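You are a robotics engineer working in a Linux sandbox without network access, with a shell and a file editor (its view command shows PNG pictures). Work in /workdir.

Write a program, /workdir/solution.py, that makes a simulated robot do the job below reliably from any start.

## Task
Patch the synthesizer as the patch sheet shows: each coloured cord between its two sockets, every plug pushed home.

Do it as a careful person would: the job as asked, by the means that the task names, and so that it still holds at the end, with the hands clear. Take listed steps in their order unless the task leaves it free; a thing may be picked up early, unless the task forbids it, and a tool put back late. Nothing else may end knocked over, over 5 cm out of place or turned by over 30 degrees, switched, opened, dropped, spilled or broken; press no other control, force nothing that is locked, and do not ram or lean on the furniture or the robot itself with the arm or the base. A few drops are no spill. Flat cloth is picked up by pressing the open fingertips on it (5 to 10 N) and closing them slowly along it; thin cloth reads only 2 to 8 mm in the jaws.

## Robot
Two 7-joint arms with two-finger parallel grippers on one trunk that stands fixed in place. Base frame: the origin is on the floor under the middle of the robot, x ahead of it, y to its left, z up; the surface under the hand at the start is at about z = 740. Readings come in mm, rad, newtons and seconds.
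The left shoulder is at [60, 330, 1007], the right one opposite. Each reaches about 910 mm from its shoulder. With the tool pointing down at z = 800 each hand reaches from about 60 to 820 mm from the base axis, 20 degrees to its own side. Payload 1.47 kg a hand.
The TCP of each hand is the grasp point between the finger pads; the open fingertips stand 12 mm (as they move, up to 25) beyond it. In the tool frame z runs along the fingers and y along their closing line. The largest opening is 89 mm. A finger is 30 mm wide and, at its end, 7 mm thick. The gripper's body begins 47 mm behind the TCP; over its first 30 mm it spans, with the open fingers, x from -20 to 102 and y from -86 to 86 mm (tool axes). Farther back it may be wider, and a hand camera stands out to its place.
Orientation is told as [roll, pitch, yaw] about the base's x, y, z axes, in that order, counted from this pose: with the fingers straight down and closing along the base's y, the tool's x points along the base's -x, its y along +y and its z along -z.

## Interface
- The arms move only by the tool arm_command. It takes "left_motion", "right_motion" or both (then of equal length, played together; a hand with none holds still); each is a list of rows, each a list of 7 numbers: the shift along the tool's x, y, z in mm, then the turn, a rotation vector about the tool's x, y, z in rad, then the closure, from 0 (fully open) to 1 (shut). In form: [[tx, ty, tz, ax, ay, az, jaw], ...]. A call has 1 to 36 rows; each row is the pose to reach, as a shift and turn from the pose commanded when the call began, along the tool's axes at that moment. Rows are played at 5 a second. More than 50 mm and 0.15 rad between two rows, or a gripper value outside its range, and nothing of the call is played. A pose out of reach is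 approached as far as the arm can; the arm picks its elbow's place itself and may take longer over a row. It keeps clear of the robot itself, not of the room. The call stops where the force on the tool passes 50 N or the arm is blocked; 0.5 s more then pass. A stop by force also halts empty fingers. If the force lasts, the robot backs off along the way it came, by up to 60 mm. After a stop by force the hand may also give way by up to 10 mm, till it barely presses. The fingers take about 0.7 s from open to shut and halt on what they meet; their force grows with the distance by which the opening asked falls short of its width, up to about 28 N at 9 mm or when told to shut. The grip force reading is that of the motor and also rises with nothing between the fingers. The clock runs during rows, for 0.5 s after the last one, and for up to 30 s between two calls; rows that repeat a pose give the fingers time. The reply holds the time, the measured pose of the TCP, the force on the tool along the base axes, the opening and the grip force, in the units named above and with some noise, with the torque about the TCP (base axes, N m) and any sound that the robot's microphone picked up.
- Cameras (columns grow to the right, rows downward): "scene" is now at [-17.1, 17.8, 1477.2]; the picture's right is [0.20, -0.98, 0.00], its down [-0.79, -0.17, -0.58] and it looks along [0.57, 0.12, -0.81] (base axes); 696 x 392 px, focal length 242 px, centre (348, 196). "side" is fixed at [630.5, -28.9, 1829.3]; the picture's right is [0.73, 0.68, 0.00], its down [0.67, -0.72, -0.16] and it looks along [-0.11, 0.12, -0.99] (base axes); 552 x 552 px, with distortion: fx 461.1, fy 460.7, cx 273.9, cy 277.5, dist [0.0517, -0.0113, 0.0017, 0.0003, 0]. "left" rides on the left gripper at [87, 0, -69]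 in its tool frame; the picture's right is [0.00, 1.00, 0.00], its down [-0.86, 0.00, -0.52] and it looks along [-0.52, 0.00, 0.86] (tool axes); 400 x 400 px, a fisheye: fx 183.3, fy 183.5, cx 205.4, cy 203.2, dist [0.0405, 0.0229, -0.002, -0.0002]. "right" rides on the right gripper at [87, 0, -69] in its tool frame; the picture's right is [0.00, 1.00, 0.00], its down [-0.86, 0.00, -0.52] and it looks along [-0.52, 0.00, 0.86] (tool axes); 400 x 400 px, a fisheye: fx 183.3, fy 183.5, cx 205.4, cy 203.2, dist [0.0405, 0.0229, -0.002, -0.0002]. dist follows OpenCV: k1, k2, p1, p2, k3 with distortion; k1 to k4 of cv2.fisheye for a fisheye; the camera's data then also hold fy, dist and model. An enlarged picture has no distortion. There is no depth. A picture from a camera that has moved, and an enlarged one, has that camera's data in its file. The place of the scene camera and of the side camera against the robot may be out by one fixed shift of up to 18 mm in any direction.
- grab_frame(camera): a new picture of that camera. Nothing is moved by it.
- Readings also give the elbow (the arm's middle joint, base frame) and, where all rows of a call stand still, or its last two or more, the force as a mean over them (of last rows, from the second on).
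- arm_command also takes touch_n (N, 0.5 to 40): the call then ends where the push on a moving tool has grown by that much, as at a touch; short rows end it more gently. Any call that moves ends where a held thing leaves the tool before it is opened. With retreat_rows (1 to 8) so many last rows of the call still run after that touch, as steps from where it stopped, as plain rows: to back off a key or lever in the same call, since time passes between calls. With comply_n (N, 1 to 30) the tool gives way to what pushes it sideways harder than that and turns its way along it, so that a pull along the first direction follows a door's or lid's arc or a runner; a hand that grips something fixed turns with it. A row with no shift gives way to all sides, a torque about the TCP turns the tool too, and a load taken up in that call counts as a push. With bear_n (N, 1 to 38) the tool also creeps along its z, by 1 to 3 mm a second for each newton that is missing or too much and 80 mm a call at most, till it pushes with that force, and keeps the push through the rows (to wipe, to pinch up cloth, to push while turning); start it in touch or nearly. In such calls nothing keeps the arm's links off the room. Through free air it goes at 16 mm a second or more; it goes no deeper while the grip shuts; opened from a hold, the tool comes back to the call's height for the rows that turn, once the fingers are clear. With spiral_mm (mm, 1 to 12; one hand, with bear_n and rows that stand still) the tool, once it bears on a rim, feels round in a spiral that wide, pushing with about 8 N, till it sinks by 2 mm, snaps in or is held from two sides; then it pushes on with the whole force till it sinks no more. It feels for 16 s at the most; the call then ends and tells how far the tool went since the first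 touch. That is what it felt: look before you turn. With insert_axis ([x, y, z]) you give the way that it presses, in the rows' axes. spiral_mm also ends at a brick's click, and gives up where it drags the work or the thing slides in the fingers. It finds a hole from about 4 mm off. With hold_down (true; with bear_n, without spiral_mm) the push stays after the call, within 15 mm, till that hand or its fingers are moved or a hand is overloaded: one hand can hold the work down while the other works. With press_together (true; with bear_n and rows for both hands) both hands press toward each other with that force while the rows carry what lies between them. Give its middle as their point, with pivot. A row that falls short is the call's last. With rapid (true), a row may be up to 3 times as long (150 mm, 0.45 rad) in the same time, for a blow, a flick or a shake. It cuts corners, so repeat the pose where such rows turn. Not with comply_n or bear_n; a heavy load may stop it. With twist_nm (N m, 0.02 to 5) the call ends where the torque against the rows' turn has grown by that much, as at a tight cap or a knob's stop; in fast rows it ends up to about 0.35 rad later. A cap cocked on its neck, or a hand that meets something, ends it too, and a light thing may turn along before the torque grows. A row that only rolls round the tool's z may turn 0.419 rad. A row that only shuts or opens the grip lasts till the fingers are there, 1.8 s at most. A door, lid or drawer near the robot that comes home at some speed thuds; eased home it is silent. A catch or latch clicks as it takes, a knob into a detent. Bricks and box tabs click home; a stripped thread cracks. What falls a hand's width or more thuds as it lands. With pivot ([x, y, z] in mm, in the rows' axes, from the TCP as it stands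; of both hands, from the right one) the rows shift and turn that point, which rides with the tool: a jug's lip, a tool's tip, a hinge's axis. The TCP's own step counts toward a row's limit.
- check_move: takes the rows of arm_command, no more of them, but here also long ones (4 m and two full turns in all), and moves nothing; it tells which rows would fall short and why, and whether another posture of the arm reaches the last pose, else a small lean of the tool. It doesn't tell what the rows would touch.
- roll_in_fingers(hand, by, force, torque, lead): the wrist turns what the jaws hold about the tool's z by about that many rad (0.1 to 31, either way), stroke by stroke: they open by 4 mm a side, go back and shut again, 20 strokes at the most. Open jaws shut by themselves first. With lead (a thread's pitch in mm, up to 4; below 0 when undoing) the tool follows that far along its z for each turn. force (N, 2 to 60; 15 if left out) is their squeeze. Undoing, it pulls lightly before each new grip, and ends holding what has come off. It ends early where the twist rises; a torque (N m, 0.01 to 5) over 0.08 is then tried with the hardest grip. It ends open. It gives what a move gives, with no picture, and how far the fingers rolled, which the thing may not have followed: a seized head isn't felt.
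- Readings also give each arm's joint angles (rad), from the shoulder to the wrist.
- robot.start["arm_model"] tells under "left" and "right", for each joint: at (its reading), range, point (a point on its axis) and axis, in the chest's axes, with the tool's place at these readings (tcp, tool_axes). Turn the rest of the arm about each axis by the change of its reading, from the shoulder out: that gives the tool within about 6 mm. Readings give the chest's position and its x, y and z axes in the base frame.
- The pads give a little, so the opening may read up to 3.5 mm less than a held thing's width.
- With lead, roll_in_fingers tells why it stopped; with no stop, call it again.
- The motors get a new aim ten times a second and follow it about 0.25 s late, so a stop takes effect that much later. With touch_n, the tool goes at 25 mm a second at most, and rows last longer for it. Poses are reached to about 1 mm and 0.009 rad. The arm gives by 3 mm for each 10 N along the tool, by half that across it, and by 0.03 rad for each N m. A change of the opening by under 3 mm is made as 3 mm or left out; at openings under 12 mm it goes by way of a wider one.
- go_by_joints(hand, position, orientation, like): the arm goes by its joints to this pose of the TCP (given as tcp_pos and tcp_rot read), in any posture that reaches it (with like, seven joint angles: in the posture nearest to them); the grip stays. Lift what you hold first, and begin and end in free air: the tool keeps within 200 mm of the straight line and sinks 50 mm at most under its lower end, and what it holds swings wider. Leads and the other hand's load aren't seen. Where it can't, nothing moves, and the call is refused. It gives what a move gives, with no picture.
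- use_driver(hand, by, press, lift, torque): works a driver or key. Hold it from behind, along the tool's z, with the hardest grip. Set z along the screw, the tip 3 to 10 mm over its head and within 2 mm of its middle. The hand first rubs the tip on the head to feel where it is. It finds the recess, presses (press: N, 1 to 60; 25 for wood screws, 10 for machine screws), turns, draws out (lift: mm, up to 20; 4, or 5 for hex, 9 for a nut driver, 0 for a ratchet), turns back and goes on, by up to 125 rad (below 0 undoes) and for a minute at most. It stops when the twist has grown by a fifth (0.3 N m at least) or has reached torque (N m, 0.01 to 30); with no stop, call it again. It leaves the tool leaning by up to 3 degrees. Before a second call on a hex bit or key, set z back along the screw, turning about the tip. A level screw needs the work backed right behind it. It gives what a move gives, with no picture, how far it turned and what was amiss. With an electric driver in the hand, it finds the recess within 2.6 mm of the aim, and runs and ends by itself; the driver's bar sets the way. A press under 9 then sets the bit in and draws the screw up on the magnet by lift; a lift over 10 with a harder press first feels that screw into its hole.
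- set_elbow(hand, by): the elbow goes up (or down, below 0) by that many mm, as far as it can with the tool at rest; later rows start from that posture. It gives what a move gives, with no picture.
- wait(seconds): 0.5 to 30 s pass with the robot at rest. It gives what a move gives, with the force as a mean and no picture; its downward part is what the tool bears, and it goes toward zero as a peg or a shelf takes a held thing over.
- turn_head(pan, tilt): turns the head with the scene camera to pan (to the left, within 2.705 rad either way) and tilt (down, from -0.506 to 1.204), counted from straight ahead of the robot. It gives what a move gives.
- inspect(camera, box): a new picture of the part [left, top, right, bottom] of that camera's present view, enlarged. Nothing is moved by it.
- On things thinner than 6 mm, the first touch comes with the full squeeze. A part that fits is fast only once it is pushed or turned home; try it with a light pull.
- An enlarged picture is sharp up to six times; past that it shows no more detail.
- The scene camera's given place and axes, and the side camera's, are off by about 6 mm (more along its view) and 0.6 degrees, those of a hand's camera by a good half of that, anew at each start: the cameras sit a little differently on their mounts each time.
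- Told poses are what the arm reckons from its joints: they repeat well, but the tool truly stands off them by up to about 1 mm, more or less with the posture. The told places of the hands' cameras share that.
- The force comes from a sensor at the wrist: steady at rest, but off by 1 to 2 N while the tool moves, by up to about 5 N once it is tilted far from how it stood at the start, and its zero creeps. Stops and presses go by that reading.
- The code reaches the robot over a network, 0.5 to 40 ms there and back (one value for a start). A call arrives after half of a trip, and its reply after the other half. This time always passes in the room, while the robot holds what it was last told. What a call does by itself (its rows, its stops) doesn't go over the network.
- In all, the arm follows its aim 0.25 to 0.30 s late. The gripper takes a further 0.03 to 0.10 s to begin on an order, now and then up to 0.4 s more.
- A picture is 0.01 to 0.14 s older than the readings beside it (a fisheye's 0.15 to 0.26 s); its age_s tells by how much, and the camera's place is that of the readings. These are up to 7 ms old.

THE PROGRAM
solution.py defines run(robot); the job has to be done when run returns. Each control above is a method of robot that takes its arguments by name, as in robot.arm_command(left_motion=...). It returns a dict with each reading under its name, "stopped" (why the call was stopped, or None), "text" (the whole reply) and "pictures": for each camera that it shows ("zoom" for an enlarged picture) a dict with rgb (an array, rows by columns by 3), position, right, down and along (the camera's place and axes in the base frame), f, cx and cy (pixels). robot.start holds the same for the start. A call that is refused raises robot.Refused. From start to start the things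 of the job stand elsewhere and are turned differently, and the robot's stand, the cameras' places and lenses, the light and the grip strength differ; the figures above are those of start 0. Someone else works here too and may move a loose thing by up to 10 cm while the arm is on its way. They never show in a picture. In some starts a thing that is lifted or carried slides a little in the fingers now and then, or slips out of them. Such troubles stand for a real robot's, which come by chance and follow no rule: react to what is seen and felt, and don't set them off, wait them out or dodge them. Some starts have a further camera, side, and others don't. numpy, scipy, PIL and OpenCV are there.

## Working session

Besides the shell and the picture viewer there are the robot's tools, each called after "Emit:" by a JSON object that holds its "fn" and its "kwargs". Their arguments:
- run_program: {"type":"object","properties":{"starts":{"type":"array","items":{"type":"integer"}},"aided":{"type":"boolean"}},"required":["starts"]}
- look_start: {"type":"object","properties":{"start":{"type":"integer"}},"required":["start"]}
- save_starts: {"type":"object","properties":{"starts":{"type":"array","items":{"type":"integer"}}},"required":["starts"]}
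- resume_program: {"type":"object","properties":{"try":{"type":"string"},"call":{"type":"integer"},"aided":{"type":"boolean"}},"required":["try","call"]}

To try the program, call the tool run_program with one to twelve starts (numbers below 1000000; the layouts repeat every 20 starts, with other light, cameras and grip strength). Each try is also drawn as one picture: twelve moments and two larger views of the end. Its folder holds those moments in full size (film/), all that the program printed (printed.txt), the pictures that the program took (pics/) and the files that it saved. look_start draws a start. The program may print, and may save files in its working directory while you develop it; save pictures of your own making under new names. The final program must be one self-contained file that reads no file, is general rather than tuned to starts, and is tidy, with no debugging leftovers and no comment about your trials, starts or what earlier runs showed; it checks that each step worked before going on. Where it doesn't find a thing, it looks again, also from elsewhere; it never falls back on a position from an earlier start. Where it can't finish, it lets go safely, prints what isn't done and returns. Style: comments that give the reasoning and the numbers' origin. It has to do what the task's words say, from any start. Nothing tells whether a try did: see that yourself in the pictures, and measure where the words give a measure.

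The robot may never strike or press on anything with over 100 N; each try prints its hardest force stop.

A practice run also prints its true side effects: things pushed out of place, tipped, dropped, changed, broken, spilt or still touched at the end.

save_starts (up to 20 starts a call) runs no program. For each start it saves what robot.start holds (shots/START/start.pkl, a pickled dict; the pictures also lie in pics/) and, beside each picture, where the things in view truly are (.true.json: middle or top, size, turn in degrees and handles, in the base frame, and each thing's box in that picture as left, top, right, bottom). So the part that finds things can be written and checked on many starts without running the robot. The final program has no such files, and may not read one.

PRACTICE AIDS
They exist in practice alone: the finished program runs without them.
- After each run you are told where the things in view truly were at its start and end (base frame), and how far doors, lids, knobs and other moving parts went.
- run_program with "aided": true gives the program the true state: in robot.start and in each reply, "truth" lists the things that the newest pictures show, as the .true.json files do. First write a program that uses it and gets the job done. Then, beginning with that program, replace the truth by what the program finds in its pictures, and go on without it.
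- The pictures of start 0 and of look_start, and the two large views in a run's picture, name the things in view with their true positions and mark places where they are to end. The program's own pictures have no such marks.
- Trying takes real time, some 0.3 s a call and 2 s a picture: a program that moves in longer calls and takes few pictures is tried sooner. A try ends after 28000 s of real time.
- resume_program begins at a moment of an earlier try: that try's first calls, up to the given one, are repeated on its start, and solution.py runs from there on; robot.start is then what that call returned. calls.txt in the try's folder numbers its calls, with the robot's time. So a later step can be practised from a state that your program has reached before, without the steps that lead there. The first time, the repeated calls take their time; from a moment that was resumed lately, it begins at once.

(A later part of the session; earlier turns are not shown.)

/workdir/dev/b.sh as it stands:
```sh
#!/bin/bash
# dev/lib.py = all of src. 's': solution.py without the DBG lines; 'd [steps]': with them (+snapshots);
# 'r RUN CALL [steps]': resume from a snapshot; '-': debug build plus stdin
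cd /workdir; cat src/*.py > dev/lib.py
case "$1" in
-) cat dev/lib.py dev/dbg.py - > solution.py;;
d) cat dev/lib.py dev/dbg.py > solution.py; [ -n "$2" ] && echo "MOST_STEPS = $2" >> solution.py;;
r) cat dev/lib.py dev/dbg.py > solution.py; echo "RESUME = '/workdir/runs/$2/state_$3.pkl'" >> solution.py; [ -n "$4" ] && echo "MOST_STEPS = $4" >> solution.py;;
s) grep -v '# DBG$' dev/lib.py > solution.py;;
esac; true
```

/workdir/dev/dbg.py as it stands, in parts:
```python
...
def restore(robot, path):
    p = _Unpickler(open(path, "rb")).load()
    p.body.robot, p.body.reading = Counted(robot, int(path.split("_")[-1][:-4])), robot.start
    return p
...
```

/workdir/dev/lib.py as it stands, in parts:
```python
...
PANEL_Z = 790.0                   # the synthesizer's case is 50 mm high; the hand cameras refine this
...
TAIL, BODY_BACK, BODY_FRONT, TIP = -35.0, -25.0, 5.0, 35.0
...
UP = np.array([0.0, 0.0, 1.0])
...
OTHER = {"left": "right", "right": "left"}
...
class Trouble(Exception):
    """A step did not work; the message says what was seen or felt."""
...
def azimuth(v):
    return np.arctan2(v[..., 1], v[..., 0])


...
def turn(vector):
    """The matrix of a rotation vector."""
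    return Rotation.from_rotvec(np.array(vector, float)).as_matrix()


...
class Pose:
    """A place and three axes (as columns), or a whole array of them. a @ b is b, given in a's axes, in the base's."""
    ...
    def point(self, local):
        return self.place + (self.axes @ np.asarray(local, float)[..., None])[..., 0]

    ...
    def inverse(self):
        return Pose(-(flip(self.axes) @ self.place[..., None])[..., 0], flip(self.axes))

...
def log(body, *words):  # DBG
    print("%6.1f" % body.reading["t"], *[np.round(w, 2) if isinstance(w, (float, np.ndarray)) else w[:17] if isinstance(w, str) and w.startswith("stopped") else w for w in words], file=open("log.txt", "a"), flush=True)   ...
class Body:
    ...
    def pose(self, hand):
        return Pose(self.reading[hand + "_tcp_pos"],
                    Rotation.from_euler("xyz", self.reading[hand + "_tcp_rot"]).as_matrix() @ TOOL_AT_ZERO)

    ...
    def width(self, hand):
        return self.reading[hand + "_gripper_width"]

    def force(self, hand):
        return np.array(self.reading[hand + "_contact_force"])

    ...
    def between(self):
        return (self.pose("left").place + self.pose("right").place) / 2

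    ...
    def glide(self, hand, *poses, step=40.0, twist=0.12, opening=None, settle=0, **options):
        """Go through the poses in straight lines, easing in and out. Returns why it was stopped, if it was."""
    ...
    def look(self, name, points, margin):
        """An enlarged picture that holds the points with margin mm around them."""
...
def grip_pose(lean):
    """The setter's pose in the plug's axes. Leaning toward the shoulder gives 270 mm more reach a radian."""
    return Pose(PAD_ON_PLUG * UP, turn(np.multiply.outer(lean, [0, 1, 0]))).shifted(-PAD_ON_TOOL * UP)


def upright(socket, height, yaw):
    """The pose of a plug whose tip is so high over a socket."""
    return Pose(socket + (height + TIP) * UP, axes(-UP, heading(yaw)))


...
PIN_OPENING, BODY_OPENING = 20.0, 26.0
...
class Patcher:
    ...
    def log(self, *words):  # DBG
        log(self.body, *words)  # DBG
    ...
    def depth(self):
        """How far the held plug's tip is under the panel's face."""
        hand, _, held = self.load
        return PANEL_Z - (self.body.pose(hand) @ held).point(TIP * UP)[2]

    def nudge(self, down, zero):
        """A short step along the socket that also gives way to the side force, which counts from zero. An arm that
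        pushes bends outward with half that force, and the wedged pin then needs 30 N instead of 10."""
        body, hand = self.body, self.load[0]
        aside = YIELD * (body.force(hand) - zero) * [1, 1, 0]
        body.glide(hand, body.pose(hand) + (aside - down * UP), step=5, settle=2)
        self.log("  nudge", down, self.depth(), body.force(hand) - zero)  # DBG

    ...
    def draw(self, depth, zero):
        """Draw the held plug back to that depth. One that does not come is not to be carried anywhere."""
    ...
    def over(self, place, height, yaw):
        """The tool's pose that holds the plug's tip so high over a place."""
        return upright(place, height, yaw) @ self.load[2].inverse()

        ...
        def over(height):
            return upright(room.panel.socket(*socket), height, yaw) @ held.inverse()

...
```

```bash
cd /workdir; cat src/55_body.py; cat runs/057_start139/printed.txt
```

```text
# ---------------------------------------------------------------------------------------------------- the robot

TOOL_AT_ZERO = np.diag([-1.0, 1.0, -1.0])  # the tool's axes at roll = pitch = yaw = 0
FULL_OPENING = 89.0
YIELD = 0.35  # mm a newton: an arm gives by about 0.7, and half of that keeps a correction from swinging
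LENS = Pose([87, 0, -69], axes([-0.516, 0, 0.857], np.array([0, 1, 0])))  # a hand's camera, from the description


def log(body, *words):  # DBG
    print("%6.1f" % body.reading["t"], *[np.round(w, 2) if isinstance(w, (float, np.ndarray)) else w[:17] if isinstance(w, str) and w.startswith("stopped") else w for w in words], file=open("log.txt", "a"), flush=True)  # DBG
class Body:
    """The robot's controls in terms of poses."""

    def __init__(self, robot):
        self.robot, self.reading = robot, robot.start
        chest = np.array(robot.start["chest position"])
        self.arms = {hand: Arm(robot.start["arm_model"][hand], chest) for hand in HANDS}
        self.opening = {hand: FULL_OPENING for hand in HANDS}
        self.lenses = {name: robot.start["pictures"][name] for name in ("scene", *HANDS)}
        self.fix = {name: np.zeros(6) for name in self.lenses}

    def pose(self, hand):
        return Pose(self.reading[hand + "_tcp_pos"],
                    Rotation.from_euler("xyz", self.reading[hand + "_tcp_rot"]).as_matrix() @ TOOL_AT_ZERO)

    def joints(self, hand):
        return np.array(self.reading[hand + "_joint angles"])

    def width(self, hand):
        return self.reading[hand + "_gripper_width"]

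    def force(self, hand):
        return np.array(self.reading[hand + "_contact_force"])

    def unstretched(self, hand, pose):
        """A pose near the present one, drawn in as far as keeps the elbow 0.32 rad, or 8 mm of reach, from straight.
        Nearer to that it may flip over, and the arm then jams on its way back."""
        arm, now = self.arms[hand], self.joints(hand)
        poses = pose + np.outer(np.arange(0, 60, 2), heading(azimuth(arm.shoulder - pose.place)))
        q, miss = arm.solve(arm.forward(now)[0] @ self.pose(hand).inverse() @ poses, np.tile(now, (30, 1)), 10, 0)
        if np.argmax((q[:, 3] > 0.72) & (miss < 0.003)): log(self, "drawn in", 2 * np.argmax((q[:, 3] > 0.72) & (miss < 0.003)))  # DBG
        return poses[np.argmax((q[:, 3] > 0.72) & (miss < 0.003))]

    def rest(self, seconds=0.5):
        self.reading = self.robot.wait(seconds=seconds)

    def rows(self, hand, poses):
        """A row for each pose. Rows count from the pose last commanded, which is the measured one only in free air;
        giving poses as offsets from the measured one keeps whatever push there is."""
        offsets = [self.pose(hand).inverse() @ pose for pose in poses]
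        closure = 1 - self.opening[hand] / FULL_OPENING
        return {hand + "_motion": [[*at.place.tolist(), *rotvec(at.axes).tolist(), closure] for at in offsets]}

    def command(self, **arguments):
        try:
            self.reading = self.robot.arm_command(**arguments)
        except self.robot.Refused as refusal:
            raise Trouble(f"a move was refused ({refusal})") from refusal
        if "heard" in self.reading["text"]: log(self, "   note", re.findall("heard.*", self.reading["text"]))  # DBG
        return self.reading["stopped"]

    def play(self, hand, poses, **options):
        return self.command(**self.rows(hand, poses), **options)

    def between(self):
        return (self.pose("left").place + self.pose("right").place) / 2

    def carry(self, goal, squeeze):
        """Take the point between the hands to goal in steps of 3 mm, while they hold something between them: the
        left one bears the force squeeze, the right one its opposite, and they share the rest evenly. They move only
        with a good hold, and go no lower once the thing rests."""
        for _ in range(40):
            left, right = (self.force(hand) for hand in HANDS)
            way, excess = goal - self.between(), (left - right) / 2 - squeeze
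            way[2] = max(way[2], YIELD * (left + right)[2])
            log(self, "carry", way, left, right, self.reading["stopped"] and " " + self.reading["stopped"])  # DBG
            if np.linalg.norm(way) < 2 and np.linalg.norm(excess) < 3:
                return
            shift, give = limit(way, 3) * (np.linalg.norm(excess) < 10), limit(YIELD * excess, 4)
            self.command(**self.rows("left", 3 * [self.pose("left") + (shift + give)]),
                         **self.rows("right", 3 * [self.pose("right") + (shift - give)]))

    def glide(self, hand, *poses, step=40.0, twist=0.12, opening=None, settle=0, **options):
        """Go through the poses in straight lines, easing in and out. Returns why it was stopped, if it was."""
        if opening is not None:
            self.opening[hand] = float(opening)
        path = [self.pose(hand), *poses]
        ends = np.cumsum([0] + [max(a.stride(b, step, twist), 1e-6) for a, b in zip(path, path[1:])])
        count = int(np.ceil(ends[-1] + (1 if ends[-1] > 2 else 0)))
        pace = np.ones(count)
        pace[[0, -1]] = 0.5
        rows = []
        for at in ends[-1] * np.cumsum(pace) / pace.sum():
            leg = min(int(np.searchsorted(ends, at)), len(poses)) - 1
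            rows.append(path[leg].toward(path[leg + 1], (at - ends[leg]) / (ends[leg + 1] - ends[leg])))
        rows += rows[-1:] * settle
        # The rows of one call turn by less than half a turn, so that their rotation vectors never wrap.
        for part in np.array_split(np.arange(len(rows)), -(-len(rows) // min(36, int(2.9 / twist)))):
            stopped = self.play(hand, [rows[i] for i in part], **options)
            if stopped or self.pose(hand).stride(rows[part[-1]], 12, 0.08) > 1:
                self.log_stop(hand, stopped, rows[part[-1]], options)  # DBG
                return stopped or "it fell short"
        return None
    def log_stop(self, hand, stopped, goal, options):  # DBG
        if not stopped or options.get("touch_n", 0) != 3: log(self, "stop", hand, options.get("touch_n"), self.pose(hand).place, self.pose(hand).place - goal.place, self.force(hand), " " + str(stopped)[11:80], *([] if stopped else [self.joints(hand)]))  # DBG

    def move(self, hand, *poses, **options):
        """A glide that has to arrive."""
        stopped = self.glide(hand, *poses, **options)
        if stopped:
            raise Trouble(f"the {hand} hand did not get where it was sent ({stopped[:70]})")

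    def grip(self, hand, opening):
        self.opening[hand] = float(opening)
        self.play(hand, [self.pose(hand)])
        return self.width(hand)

    def release(self, hand, opening):
        """Open, and wait till the arm has sprung to the pose that it was told."""
        self.grip(hand, opening)
        self.rest()

    def swing(self, hand, q):
        """Go by the joints to a posture."""
        tool = self.arms[hand].forward(q)[0]
        angles = Rotation.from_matrix(tool.axes @ TOOL_AT_ZERO).as_euler("xyz")
        try:
            self.reading = self.robot.go_by_joints(hand=hand, position=tool.place.tolist(),
                                                   orientation=angles.tolist(), like=q.tolist())
        except self.robot.Refused as refusal:
            raise Trouble(f"the {hand} arm found no way ({refusal})") from refusal
        if self.reading["stopped"]:
            raise Trouble(f"the {hand} arm was stopped ({self.reading['stopped']})")

    def turn_head(self, pan, tilt):
        self.reading = self.robot.turn_head(pan=pan, tilt=tilt)
        self.lenses["scene"] = self.robot.grab_frame(camera="scene")["pictures"]["scene"]

    def camera(self, name):
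        """A camera's pose before calibration. A hand's is reckoned from the tool's pose, so that what it sees is
        placed exactly relative to the tool; the place that the pictures tell strays by 0.7 mm from that."""
        if name == "scene":
            lens = self.lenses[name]
            return Pose(lens["position"], np.column_stack([lens["right"], lens["down"], lens["along"]]))
        return self.pose(name) @ LENS

    def look(self, name, points, margin):
        """An enlarged picture that holds the points with margin mm around them."""
        lens, camera = self.lenses[name], self.camera(name)
        local = camera.inverse().point(np.atleast_2d(points))
        if name == "scene":
            flat, depth = local[:, :2] / local[:, 2:], local[:, 2:]
        else:  # a fisheye: the distance from the picture's centre goes with the angle
            aside = np.linalg.norm(local[:, :2], axis=1, keepdims=True) + 1e-6
            angle = np.arctan2(aside, local[:, 2:])
            flat = local[:, :2] / aside * angle * (1 + lens["dist"][0] * angle ** 2 + lens["dist"][1] * angle ** 4)
            depth = np.linalg.norm(local, axis=1, keepdims=True)
        pixels, room = [lens["cx"], lens["cy"]] + lens["f"] * flat, lens["f"] * margin / depth
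        size = np.array(lens["rgb"].shape[1::-1])
        box = [*np.clip((pixels - room).min(0), 0, size - 20), *np.clip((pixels + room).max(0), 20, size)]
        picture = self.robot.inspect(camera=name, box=[float(b) for b in box])["pictures"]["zoom"]
        return View(picture, camera.place, camera.axes).fixed(self.fix[name])


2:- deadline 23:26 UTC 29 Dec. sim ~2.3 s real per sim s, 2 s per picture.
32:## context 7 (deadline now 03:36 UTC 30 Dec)
```

```bash
cd /workdir; cat dev/e1.py; cat dev/x_draw.py; cat dev/dbg.py
```

```text
import re
def sub(path,a,b):
    s=open(path).read(); assert s.count(a)==1,(path,a[:50],s.count(a)); open(path,'w').write(s.replace(a,b))
def between(path,a,b,new):
    s=open(path).read(); i=s.index(a); j=s.index(b,i); open(path,'w').write(s[:i]+new+s[j:])
P='/workdir/src/60_plan.py'; T='/workdir/src/70_task.py'

# experiment: the first two attempts are broken off short of home, so that the plug has to be drawn out
MOST_STEPS = 1
_press, _seat = Patcher.press, Patcher.seat
def press(self, zero, most):
    if self.tries > 2:
        return _press(self, zero, most)
    body, hand = self.body, self.load[0]
    for _ in range(12):
        push = (body.force(hand) - zero)[2]
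        if self.depth() < 22.5 and push < (7 if self.depth() < 8 else most - 2):
            self.nudge(4 if self.depth() < 18 else 2.5, zero)
    self.ease(zero, 5)
    return False
def seat(self, *a):
    self.tries = getattr(self, "tries", 0) + 1
    return _seat(self, *a)
Patcher.press, Patcher.seat = press, seat
Patcher.brush = lambda *a: None


# ---- development only: state snapshots so that a try can be resumed at any step
import pickle, os
class Counted:
    def __init__(self, robot, n):
        self.r, self.n, self.start, self.Refused = robot, n, robot.start, robot.Refused
    def __getattr__(self, name):
        def call(**k):
            self.n += 1
            return getattr(self.r, name)(**k)
        return call
def _keep(self):
    robot, self.body.robot = self.body.robot, None
    reading, self.body.reading = self.body.reading, None
    pickle.dump(self, open("state_%d.pkl" % robot.n, "wb"))
    self.body.robot, self.body.reading = robot, reading
    self.log("---- call", robot.n)
Patcher.keep = _keep
class _Unpickler(pickle.Unpickler):
    def find_class(self, module, name):
        return globals()[name] if name in ("Patcher", "Body", "Arm", "Pose", "Room", "Panel", "Sheet", "Planner", "Plug") else super().find_class(module, name)
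class _Pickler(pickle.Pickler):
    pass
def restore(robot, path):
    p = _Unpickler(open(path, "rb")).load()
    p.body.robot, p.body.reading = Counted(robot, int(path.split("_")[-1][:-4])), robot.start
    return p
import sys, types
_m = sys.modules.setdefault("patchsol", types.ModuleType("patchsol"))
for _c in (Patcher, Body, Arm, Pose, Room, Panel, Sheet, Planner, Plug):
    _c.__module__ = "patchsol"; setattr(_m, _c.__name__, _c)
RESUME = None
def run(robot):
    p = restore(robot, RESUME) if RESUME else Patcher(Counted(robot, 0))
    try:
        p.work()
    except Trouble as trouble:
        print("Giving up:", trouble)
    if p.room: p.body.look("scene", corners(p.room.panel.middle, 150, 200), 20)
    p.report()
```

```bash
cd /workdir; cat src/00_head.py src/50_arm.py src/58_room.py
```

```text
"""Patch the synthesizer as its patch sheet shows.

A plug lies flat but has to go in upright, between other plugs, so it is handed over: one hand (the picker) pinches
the pin and turns the plug tip down; the other (the setter) takes the body from behind, closing at right angles to
the picker, which centres the plug both ways, and pushes it into the socket until it snaps.
Lengths are in mm and angles in rad, in the base frame unless said otherwise.
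"""
import collections
import copy
import re  # DBG
import functools
import itertools
from types import SimpleNamespace as Plan

import cv2
import numpy as np
from scipy import ndimage, optimize, spatial
from scipy.spatial.transform import Rotation

TABLE_Z = 740.0                   # the table top, from the task's description
PANEL_Z = 790.0                   # the synthesizer's case is 50 mm high; the hand cameras refine this
ROW_PITCH, COL_PITCH = 37.0, 46.0  # 3 x 6 sockets, measured with the hand cameras; row 0 is at the back, column 0 left
SOCKETS = [(row, col) for row in range(3) for col in range(6)]
RING_R = 8.3                      # a socket shows as a dark hole in a grey ring
CASE = (-62.0, 110.0, 152.0)      # the case's front, back and half width, from the middle of the sockets

# A plug along its axis, counted from its middle toward the tip: strain relief, body, pin.
TAIL, BODY_BACK, BODY_FRONT, TIP = -35.0, -25.0, 5.0, 35.0
BODY_R, PIN_R = 7.0, 3.2

UP = np.array([0.0, 0.0, 1.0])
HANDS = ("left", "right")
OTHER = {"left": "right", "right": "left"}
SIDE = {"left": 1.0, "right": -1.0}


class Trouble(Exception):
    """A step did not work; the message says what was seen or felt."""


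# ---------------------------------------------------------------------------------------------------- geometry

def unit(v):
    v = np.asarray(v, float)
    return v / np.linalg.norm(v, axis=-1, keepdims=True)


def limit(v, length):
    return v * length / max(length, np.linalg.norm(v))


def heading(angle):
    return np.stack([np.cos(angle), np.sin(angle), np.zeros_like(angle, float)], -1)


def azimuth(v):
    return np.arctan2(v[..., 1], v[..., 0])


def span(v):
    """The level length of vectors."""
    return np.hypot(v[..., 0], v[..., 1])


def wrap(angle):
    return (angle + np.pi) % (2 * np.pi) - np.pi


def turn(vector):
    """The matrix of a rotation vector."""
    return Rotation.from_rotvec(np.array(vector, float)).as_matrix()


def rotvec(matrix):
    return Rotation.from_matrix(np.array(matrix)).as_rotvec()


def flip(matrix):
    return np.swapaxes(matrix, -1, -2)


def axes(z, x):
    """Axes as columns, with z as given and x as near to the given one as it can be."""
    z, x = np.broadcast_arrays(unit(z), x)
    x = unit(x - z * np.sum(x * z, -1, keepdims=True))
    return np.stack([x, np.cross(z, x), z], -1)


def choices(*values):
    """Every combination of the values, as one array for each."""
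    return [grid.ravel() for grid in np.meshgrid(*values, indexing="ij")]


class Pose:
    """A place and three axes (as columns), or a whole array of them. a @ b is b, given in a's axes, in the base's."""

    def __init__(self, place, frame):
        shape = np.broadcast_shapes(np.shape(place)[:-1], np.shape(frame)[:-2])
        self.place = np.broadcast_to(np.asarray(place, float), (*shape, 3))
        self.axes = np.broadcast_to(frame, (*shape, 3, 3))
        self.x, self.y, self.z = np.moveaxis(self.axes, -1, 0)

    def __getitem__(self, index):
        return Pose(self.place[index], self.axes[index])

    def __matmul__(self, other):
        return Pose(self.point(other.place), self.axes @ other.axes)

    def __add__(self, shift):
        return Pose(self.place + shift, self.axes)

    def point(self, local):
        return self.place + (self.axes @ np.asarray(local, float)[..., None])[..., 0]

    def shifted(self, local):
        return Pose(self.point(local), self.axes)

    def inverse(self):
        return Pose(-(flip(self.axes) @ self.place[..., None])[..., 0], flip(self.axes))

    def toward(self, end, share):
        """The pose that lies that share of the way to end."""
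        return Pose(self.place + share * (end.place - self.place),
                    self.axes @ turn(share * rotvec(flip(self.axes) @ end.axes)))

    def stride(self, end, step, twist):
        """How many steps of so many mm and rad it takes to end."""
        return max(np.linalg.norm(end.place - self.place, axis=-1).max() / step,
                   np.linalg.norm(rotvec(flip(self.axes) @ end.axes), axis=-1).max() / twist)


def distance_to_segment(points, start, end):
    share = np.clip((points - start) @ (end - start) / np.sum((end - start) ** 2), 0, 1)
    return np.linalg.norm(points - start - share[..., None] * (end - start), axis=-1)


# ---------------------------------------------------------------------------------------------------- kinematics

# The hand as balls (x, y, z, radius in tool axes), fitted to its outline with the fingers half open.
HAND_BALLS = np.array([(0, 0, -18, 30), (0, 48, -42, 20), (0, -48, -42, 20), (0, 18, -78, 38), (0, -18, -78, 38),
                       (0, 0, -122, 48), (-42, 0, -98, 24), (93, 0, -80, 21), (60, 0, -104, 10), (0, 0, -170, 46),
                       (0, 0, -220, 46), (0, 0, -262, 50)], float)
BALL_R = np.concatenate([HAND_BALLS[:, 3], np.full(9, 55.0)])  # and nine more for the forearm and the upper arm
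# The robot lets its two hands come close, but stops well short of an arm, whose elbow it places itself.
WIDE_R = BALL_R + 35 * (BALL_R >= 50)


class Arm:
    """One arm's kinematics, from the robot's own model. All methods also take whole arrays of postures."""

    def __init__(self, model, chest):
        self.at = np.array(model["at"])
        self.low, self.high = np.array(model["range"]).T
        self.points = np.array(model["point"]) + chest
        self.axis = unit(model["axis"])
        self.skew = np.array([np.cross(np.eye(3), a) for a in self.axis])
        self.tool = Pose(np.array(model["tcp"]) + chest, turn(rotvec(np.array(model["tool_axes"]).T)))
        self.shoulder = self.points[0]

    def forward(self, q):
        """The tool's pose, and each joint's point and axis."""
        change = (q - self.at)[..., None, None]
        turns = np.eye(3) + np.sin(change) * self.skew + (1 - np.cos(change)) * (self.skew @ self.skew)
        rotation, shift = np.eye(3), np.zeros(3)
        points, directions = np.empty((2, *q.shape, 3))
        for i in range(7):
            points[..., i, :], directions[..., i, :] = rotation @ self.points[i] + shift, rotation @ self.axis[i]
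            rotation = rotation @ turns[..., i, :, :]
            shift = points[..., i, :] - rotation @ self.points[i]
        return Pose(shift, rotation) @ self.tool, points, directions

    def solve(self, pose, q, steps, tidy):
        """Joint angles for the poses by least steps from q, and how far they miss (1 is a radian or 300 mm).
        With tidy, the spare freedom is spent on keeping the elbow up and the joints off their limits."""
        for left in range(steps, -1, -1):
            now, points, directions = self.forward(q)
            error = np.concatenate([(pose.place - now.place) / 300, rotvec(pose.axes @ flip(now.axes))], -1)
            miss = np.linalg.norm(error, axis=-1)
            if not left:
                return q, miss
            moves = np.concatenate([np.cross(directions, now.place[..., None, :] - points) / 300, directions], -1)
            wish = 4 * (np.maximum(0, self.low + 0.6 - q) - np.maximum(0, q - self.high + 0.6)) - q * np.eye(7)[2]
            wish = wish[..., None] * (tidy if left > steps / 2 else 0)
            damping = (1e-4 + 0.02 * miss ** 2)[..., None, None] * np.eye(6)
            change = (wish + moves @ np.linalg.solve(flip(moves) @ moves + damping,
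                                                     error[..., None] - flip(moves) @ wish))[..., 0]
            q = np.clip(q + change / np.maximum(1, 2 * np.abs(change).max(-1, keepdims=True)), self.low, self.high)

    def strain(self, q):
        """A cost that grows near the joints' limits, a straight wrist, and a stretched elbow (straight at 0.4)."""
        room = np.minimum(q - self.low, self.high - q)
        return (30 * np.sum(np.maximum(0, 0.5 - room) ** 2, -1) + 20 * np.maximum(0, 0.45 - np.abs(q[..., 5])) ** 2
                + 20 * np.maximum(0, 0.95 - q[..., 3]) ** 2 + 0.5 * q[..., 2] ** 2)

    def posture(self, poses):
        """For each of the poses the easiest posture with the elbow up, and how far it misses."""
        roll, spin = choices((0, 1.4, -1.4), (-1.8, 1.8))
        swing = azimuth(poses.place - self.shoulder)[..., None] * self.axis[0, 2]
        seeds = np.stack(np.broadcast_arrays(swing, 0.2, 0.0, 1.6, roll, 1.2, spin), -1).reshape(-1, 7)
        q, miss = self.solve(Pose(np.repeat(poses.place.reshape(-1, 3), 6, 0),
                                  np.repeat(poses.axes.reshape(-1, 3, 3), 6, 0)), seeds, 20, 0.3)
        best = (self.strain(q) + 1e3 * miss).reshape(-1, 6).argmin(1) + np.arange(0, len(q), 6)
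        return q[best].reshape(*swing.shape[:-1], 7), miss[best].reshape(swing.shape[:-1])

    def balls(self, q):
        """The middles of the balls that stand for the hand and the arm; BALL_R has their radii."""
        tool, points, _ = self.forward(q)
        return np.concatenate([tool.place[..., None, :] + HAND_BALLS[:, :3] @ flip(tool.axes),
                               np.linspace(points[..., 3, :], points[..., 4, :], 6, axis=-2),
                               np.linspace(points[..., 1, :], points[..., 2, :], 3, axis=-2)], -2)


def gap(balls, others):
    """The least distance between two arms."""
    squares = np.sum(balls ** 2, -1)[..., None] + np.sum(others ** 2, -1)[..., None, :] - 2 * balls @ flip(others)
    return (np.sqrt(np.abs(squares)) - np.maximum(WIDE_R[:, None] + BALL_R, BALL_R[:, None] + WIDE_R)).min((-1, -2))


# ---------------------------------------------------------------------------------------------------- the room

class Room:
    """What is known of the table and the things on it."""

    def __init__(self, panel, sheet, table):
        self.panel, self.sheet, self.table = panel, sheet, table
        self.home = panel.middle
        self.plugged = {}  # socket: colour
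        self.litter = {}   # colour: the points of the table where that cord was last seen

    def floor(self, point):
        return PANEL_Z if self.panel.outside(point) < 0 else TABLE_Z

    def anchor(self, socket):
        """Where the cord of a plug in this socket can first bend."""
        return self.panel.socket(*socket) + (BODY_FRONT - TAIL + 25) * UP

    def free(self, points, but):
        """The level distance from the points to the nearest lying cord of any colour but one, up to 200 mm."""
        spots = np.vstack([[[1e4, 1e4]], *(spots for colour, spots in self.litter.items() if colour != but)])
        return np.minimum(spatial.cKDTree(spots).query(points[..., :2])[0], 200)

    def corner_over(self, colour):
        """The corner of the case that a cord was last seen to lie within 60 mm of, or None."""
        distances = span(self.panel.corners()[:, None, :2] - self.litter[colour]).min(1, initial=np.inf)
        return self.panel.corners()[distances.argmin()] if distances.min() < 60 else None

    def leeway(self):
        """How far the case is from the sheet's foot."""
        return self.sheet.distance(np.linspace(*self.panel.corners()[2:], 9) + (TABLE_Z - PANEL_Z) * UP).min()

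    def hurdle(self, socket, way):
        """How high the tip of a cord's first plug is carried to a socket. Plugs stand 40 mm high, but the lower it
        comes in, from the heading way, the less the other one is dragged after it."""
        place = self.panel.socket(*socket)
        near = [distance_to_segment(self.panel.socket(*s), place, place + 200 * heading(way)) for s in self.plugged]
        return 60.0 if min(near, default=99) < 26 else 30.0

    def crowding(self, balls):
        """The cost of an arm's nearness to the table, the case, its plugs, the sheet and the robot's trunk."""
        height, aside = balls[..., 2], self.panel.outside(balls)
        behind = (balls - self.panel.middle) @ self.panel.back > 1.5 * ROW_PITCH  # there the knobs stand, 20 mm high
        case = np.hypot(np.maximum(aside, 0), np.maximum(height - PANEL_Z - 20 * behind, 0))
        hard = np.minimum(height - TABLE_Z, case)
        for socket in self.plugged:
            place = self.panel.socket(*socket)
            hard = np.minimum(hard, distance_to_segment(balls, place, place + 25 * UP) + 2)
        trunk = (balls[..., 0] - BALL_R)[..., :len(HAND_BALLS)].min(-1)
        # The fingers' ball has to come close. For the rest of the arm, the cords that arch over the panel count too.
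        arches = np.hypot(np.maximum(aside + 20, 0), np.maximum(height - PANEL_Z - 90, 0)) - BALL_R
        return (worse((hard - BALL_R)[..., 0], 5, -10) + worse((hard - BALL_R)[..., 1:].min(-1), 22, -8)
                + worse((self.sheet.distance(balls) - BALL_R).min(-1), 50, 10) + worse(trunk, 170, 90)
                + bool(self.plugged) * np.clip(-arches[..., 3:].min(-1) / 15, 0, 3))
```

```bash
cd /workdir; python3 - <<'EOF'
exec(open('/workdir/dev/e1.py').read())
between(T, '    def draw(self, depth, zero):', '    def over(self, place, height, yaw):', '''    def draw(self, depth, zero):
        """Draw the held plug back to that depth. A stretched arm pulls with only 18 N, but a plug that is twisted to
        and fro slides under that. One that does not come is not to be carried anywhere."""
        body, (hand, colour, held) = self.body, self.load
        for _ in range(24):
            before = self.depth()
            if before <= depth:
                return
            self.nudge(-4, zero)
            if self.depth() > before - 0.4 and (body.force(hand) - zero)[2] < -14:
                for angle in (0.1, -0.2, 0.1):
                    body.glide(hand, body.pose(hand) @ held @ Pose(0 * UP, turn(angle * UP)) @ held.inverse(), settle=2)
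                    self.log("  twist", angle, self.depth(), body.force(hand) - zero)  # DBG
        self.load = None
        raise Trouble(f"the {colour} plug does not come out")

''')
EOF
cat > dev/x_twist2.py <<'EOF'

def run(robot):
    p = restore(robot, '/workdir/runs/056_start139/state_23.pkl')
    b, hand = p.body, "left"
    b.opening = {hand: 0.0, OTHER[hand]: BODY_OPENING}
    tool = b.pose(hand); yaw = azimuth(-tool.y) - np.pi / 2
    place = (tool @ grip_pose(0.3).inverse()).point(TIP * UP) * [1, 1, 0] + PANEL_Z * UP
    p.load = hand, "white", tool.inverse() @ upright(place, -27.85, yaw)
    zero = b.force(hand); p.log("start", b.width(hand), zero, place, yaw)
    p.draw(8, zero)
    p.log("out", p.depth(), b.width(hand), (b.pose(hand).place - p.over(place, -p.depth(), yaw).place) @ b.pose(hand).axes)
    b.look("scene", place, 150)
EOF
dev/b.sh - < dev/x_twist2.py; awk 'length>120 && !/# DBG$/' dev/lib.py
```

```text
(no output)
```

Emit:
{"fn": "resume_program", "kwargs": {"try": "056_start139", "call": 142}}

```text
start 139: the program ran to its end; ended at 247 s after 12 calls; force stops 0; side effects: pat white lead b is still touched; picture: runs/058_start139/film.png
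truly, at the start (base frame, mm): white patch cord middle [761.0, -357.0, 743.0]; white patch plug middle [658.0, -342.0, 747.0], turned -87.0 degrees; white patch plug middle [659.0, -381.0, 747.0], turned -87.0 degrees; red patch cord middle [602.0, 94.0, 743.0]; red patch plug middle [505.0, 132.0, 747.0], turned -100.0 degrees; red patch plug middle [498.0, 93.0, 747.0], turned -100.0 degrees; yellow patch cord middle [793.0, -482.0, 743.0]; yellow patch plug middle [693.0, -510.0, 747.0], turned -64.0 degrees; yellow patch plug middle [711.0, -545.0, 747.0], turned -64.0 degrees; blue patch cord middle [596.0, -47.0, 743.0]; blue patch plug middle [508.0, 8.0, 747.0], turned -109.0 degrees; blue patch plug middle [492.0, -28.0, 747.0], turned -113.0 degrees; green patch cord middle [608.0, 325.0, 743.0]; green patch plug middle [505.0, 343.0, 747.0], turned -88.0 degrees; green patch plug middle [506.0, 303.0, 747.0], turned -88.0 degrees; orange patch cord middle [607.0, -399.0, 743.0]
truly, at the end (base frame, mm): white patch cord middle [614.0, -59.0, 811.0]; white patch plug middle [480.0, -109.0, 747.0], turned -74.0 degrees; white patch plug middle [701.0, -72.0, 818.0], turned 138.0 degrees; red patch cord middle [602.0, 95.0, 743.0]; red patch plug middle [505.0, 132.0, 747.0], turned -100.0 degrees; red patch plug middle [498.0, 94.0, 747.0], turned -96.0 degrees; yellow patch cord middle [793.0, -482.0, 743.0]; yellow patch plug middle [693.0, -510.0, 747.0], turned -64.0 degrees; yellow patch plug middle [711.0, -545.0, 747.0], turned -64.0 degrees; blue patch cord middle [597.0, -42.0, 743.0]; blue patch plug middle [508.0, 13.0, 747.0], turned -107.0 degrees; blue patch plug middle [492.0, -28.0, 747.0], turned -109.0 degrees; green patch cord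 middle [608.0, 325.0, 743.0]; green patch plug middle [505.0, 343.0, 747.0], turned -88.0 degrees; green patch plug middle [506.0, 303.0, 747.0], turned -88.0 degrees; orange patch cord middle [585.0, -398.0, 743.0]
```

```bash
cd /workdir; cat runs/058_start139/log.txt
```

```text
 233.8 start 13.6 [ 0.8 -0.7 -0.3] [694.32 -68.77 790.  ] -0.35
 235.0   nudge -4 27.85 [ 2.2 -1.3 -5. ]
 236.1   nudge -4 27.77 [ 2.1 -1.1 -9. ]
 237.3   nudge -4 27.79 [  2.3  -1.8 -12.9]
 238.5   nudge -4 27.61 [  4.3  -3.3 -17. ]
 239.6   twist 0.1 27.11 [  2.7  -1.9 -16.8]
 241.0   twist -0.2 25.33 [ -2.4  -0.8 -17.1]
 242.1   twist 0.1 25.02 [ -2.2   0.2 -17.1]
 243.3   nudge -4 25.01 [  0.8  -1.7 -18. ]
 244.5   twist 0.1 22.91 [  1.2   0.3 -17.1]
 246.0 stop left None [692.4 -69.9 848.3] [ 2.49 -1.86 17.01] [ 1.9 -0.8 -0.5]   [ 0.55  0.92  0.08  1.11 -0.21  0.84  0.45]
 246.0   twist -0.2 5.82 [ 1.1 -0.1 -0.2]
 247.1   twist 0.1 7.52 [ 2.  -0.2 -0.5]
 247.1 out 7.52 13.6 [2.59 1.03 0.83]
```

```bash
cd /workdir; rm -rf dev/src_059; cp -r src dev/src_059; dev/b.sh d; python3 -c "import ast;ast.parse(open('solution.py').read())"
```

```text
(no output)
```

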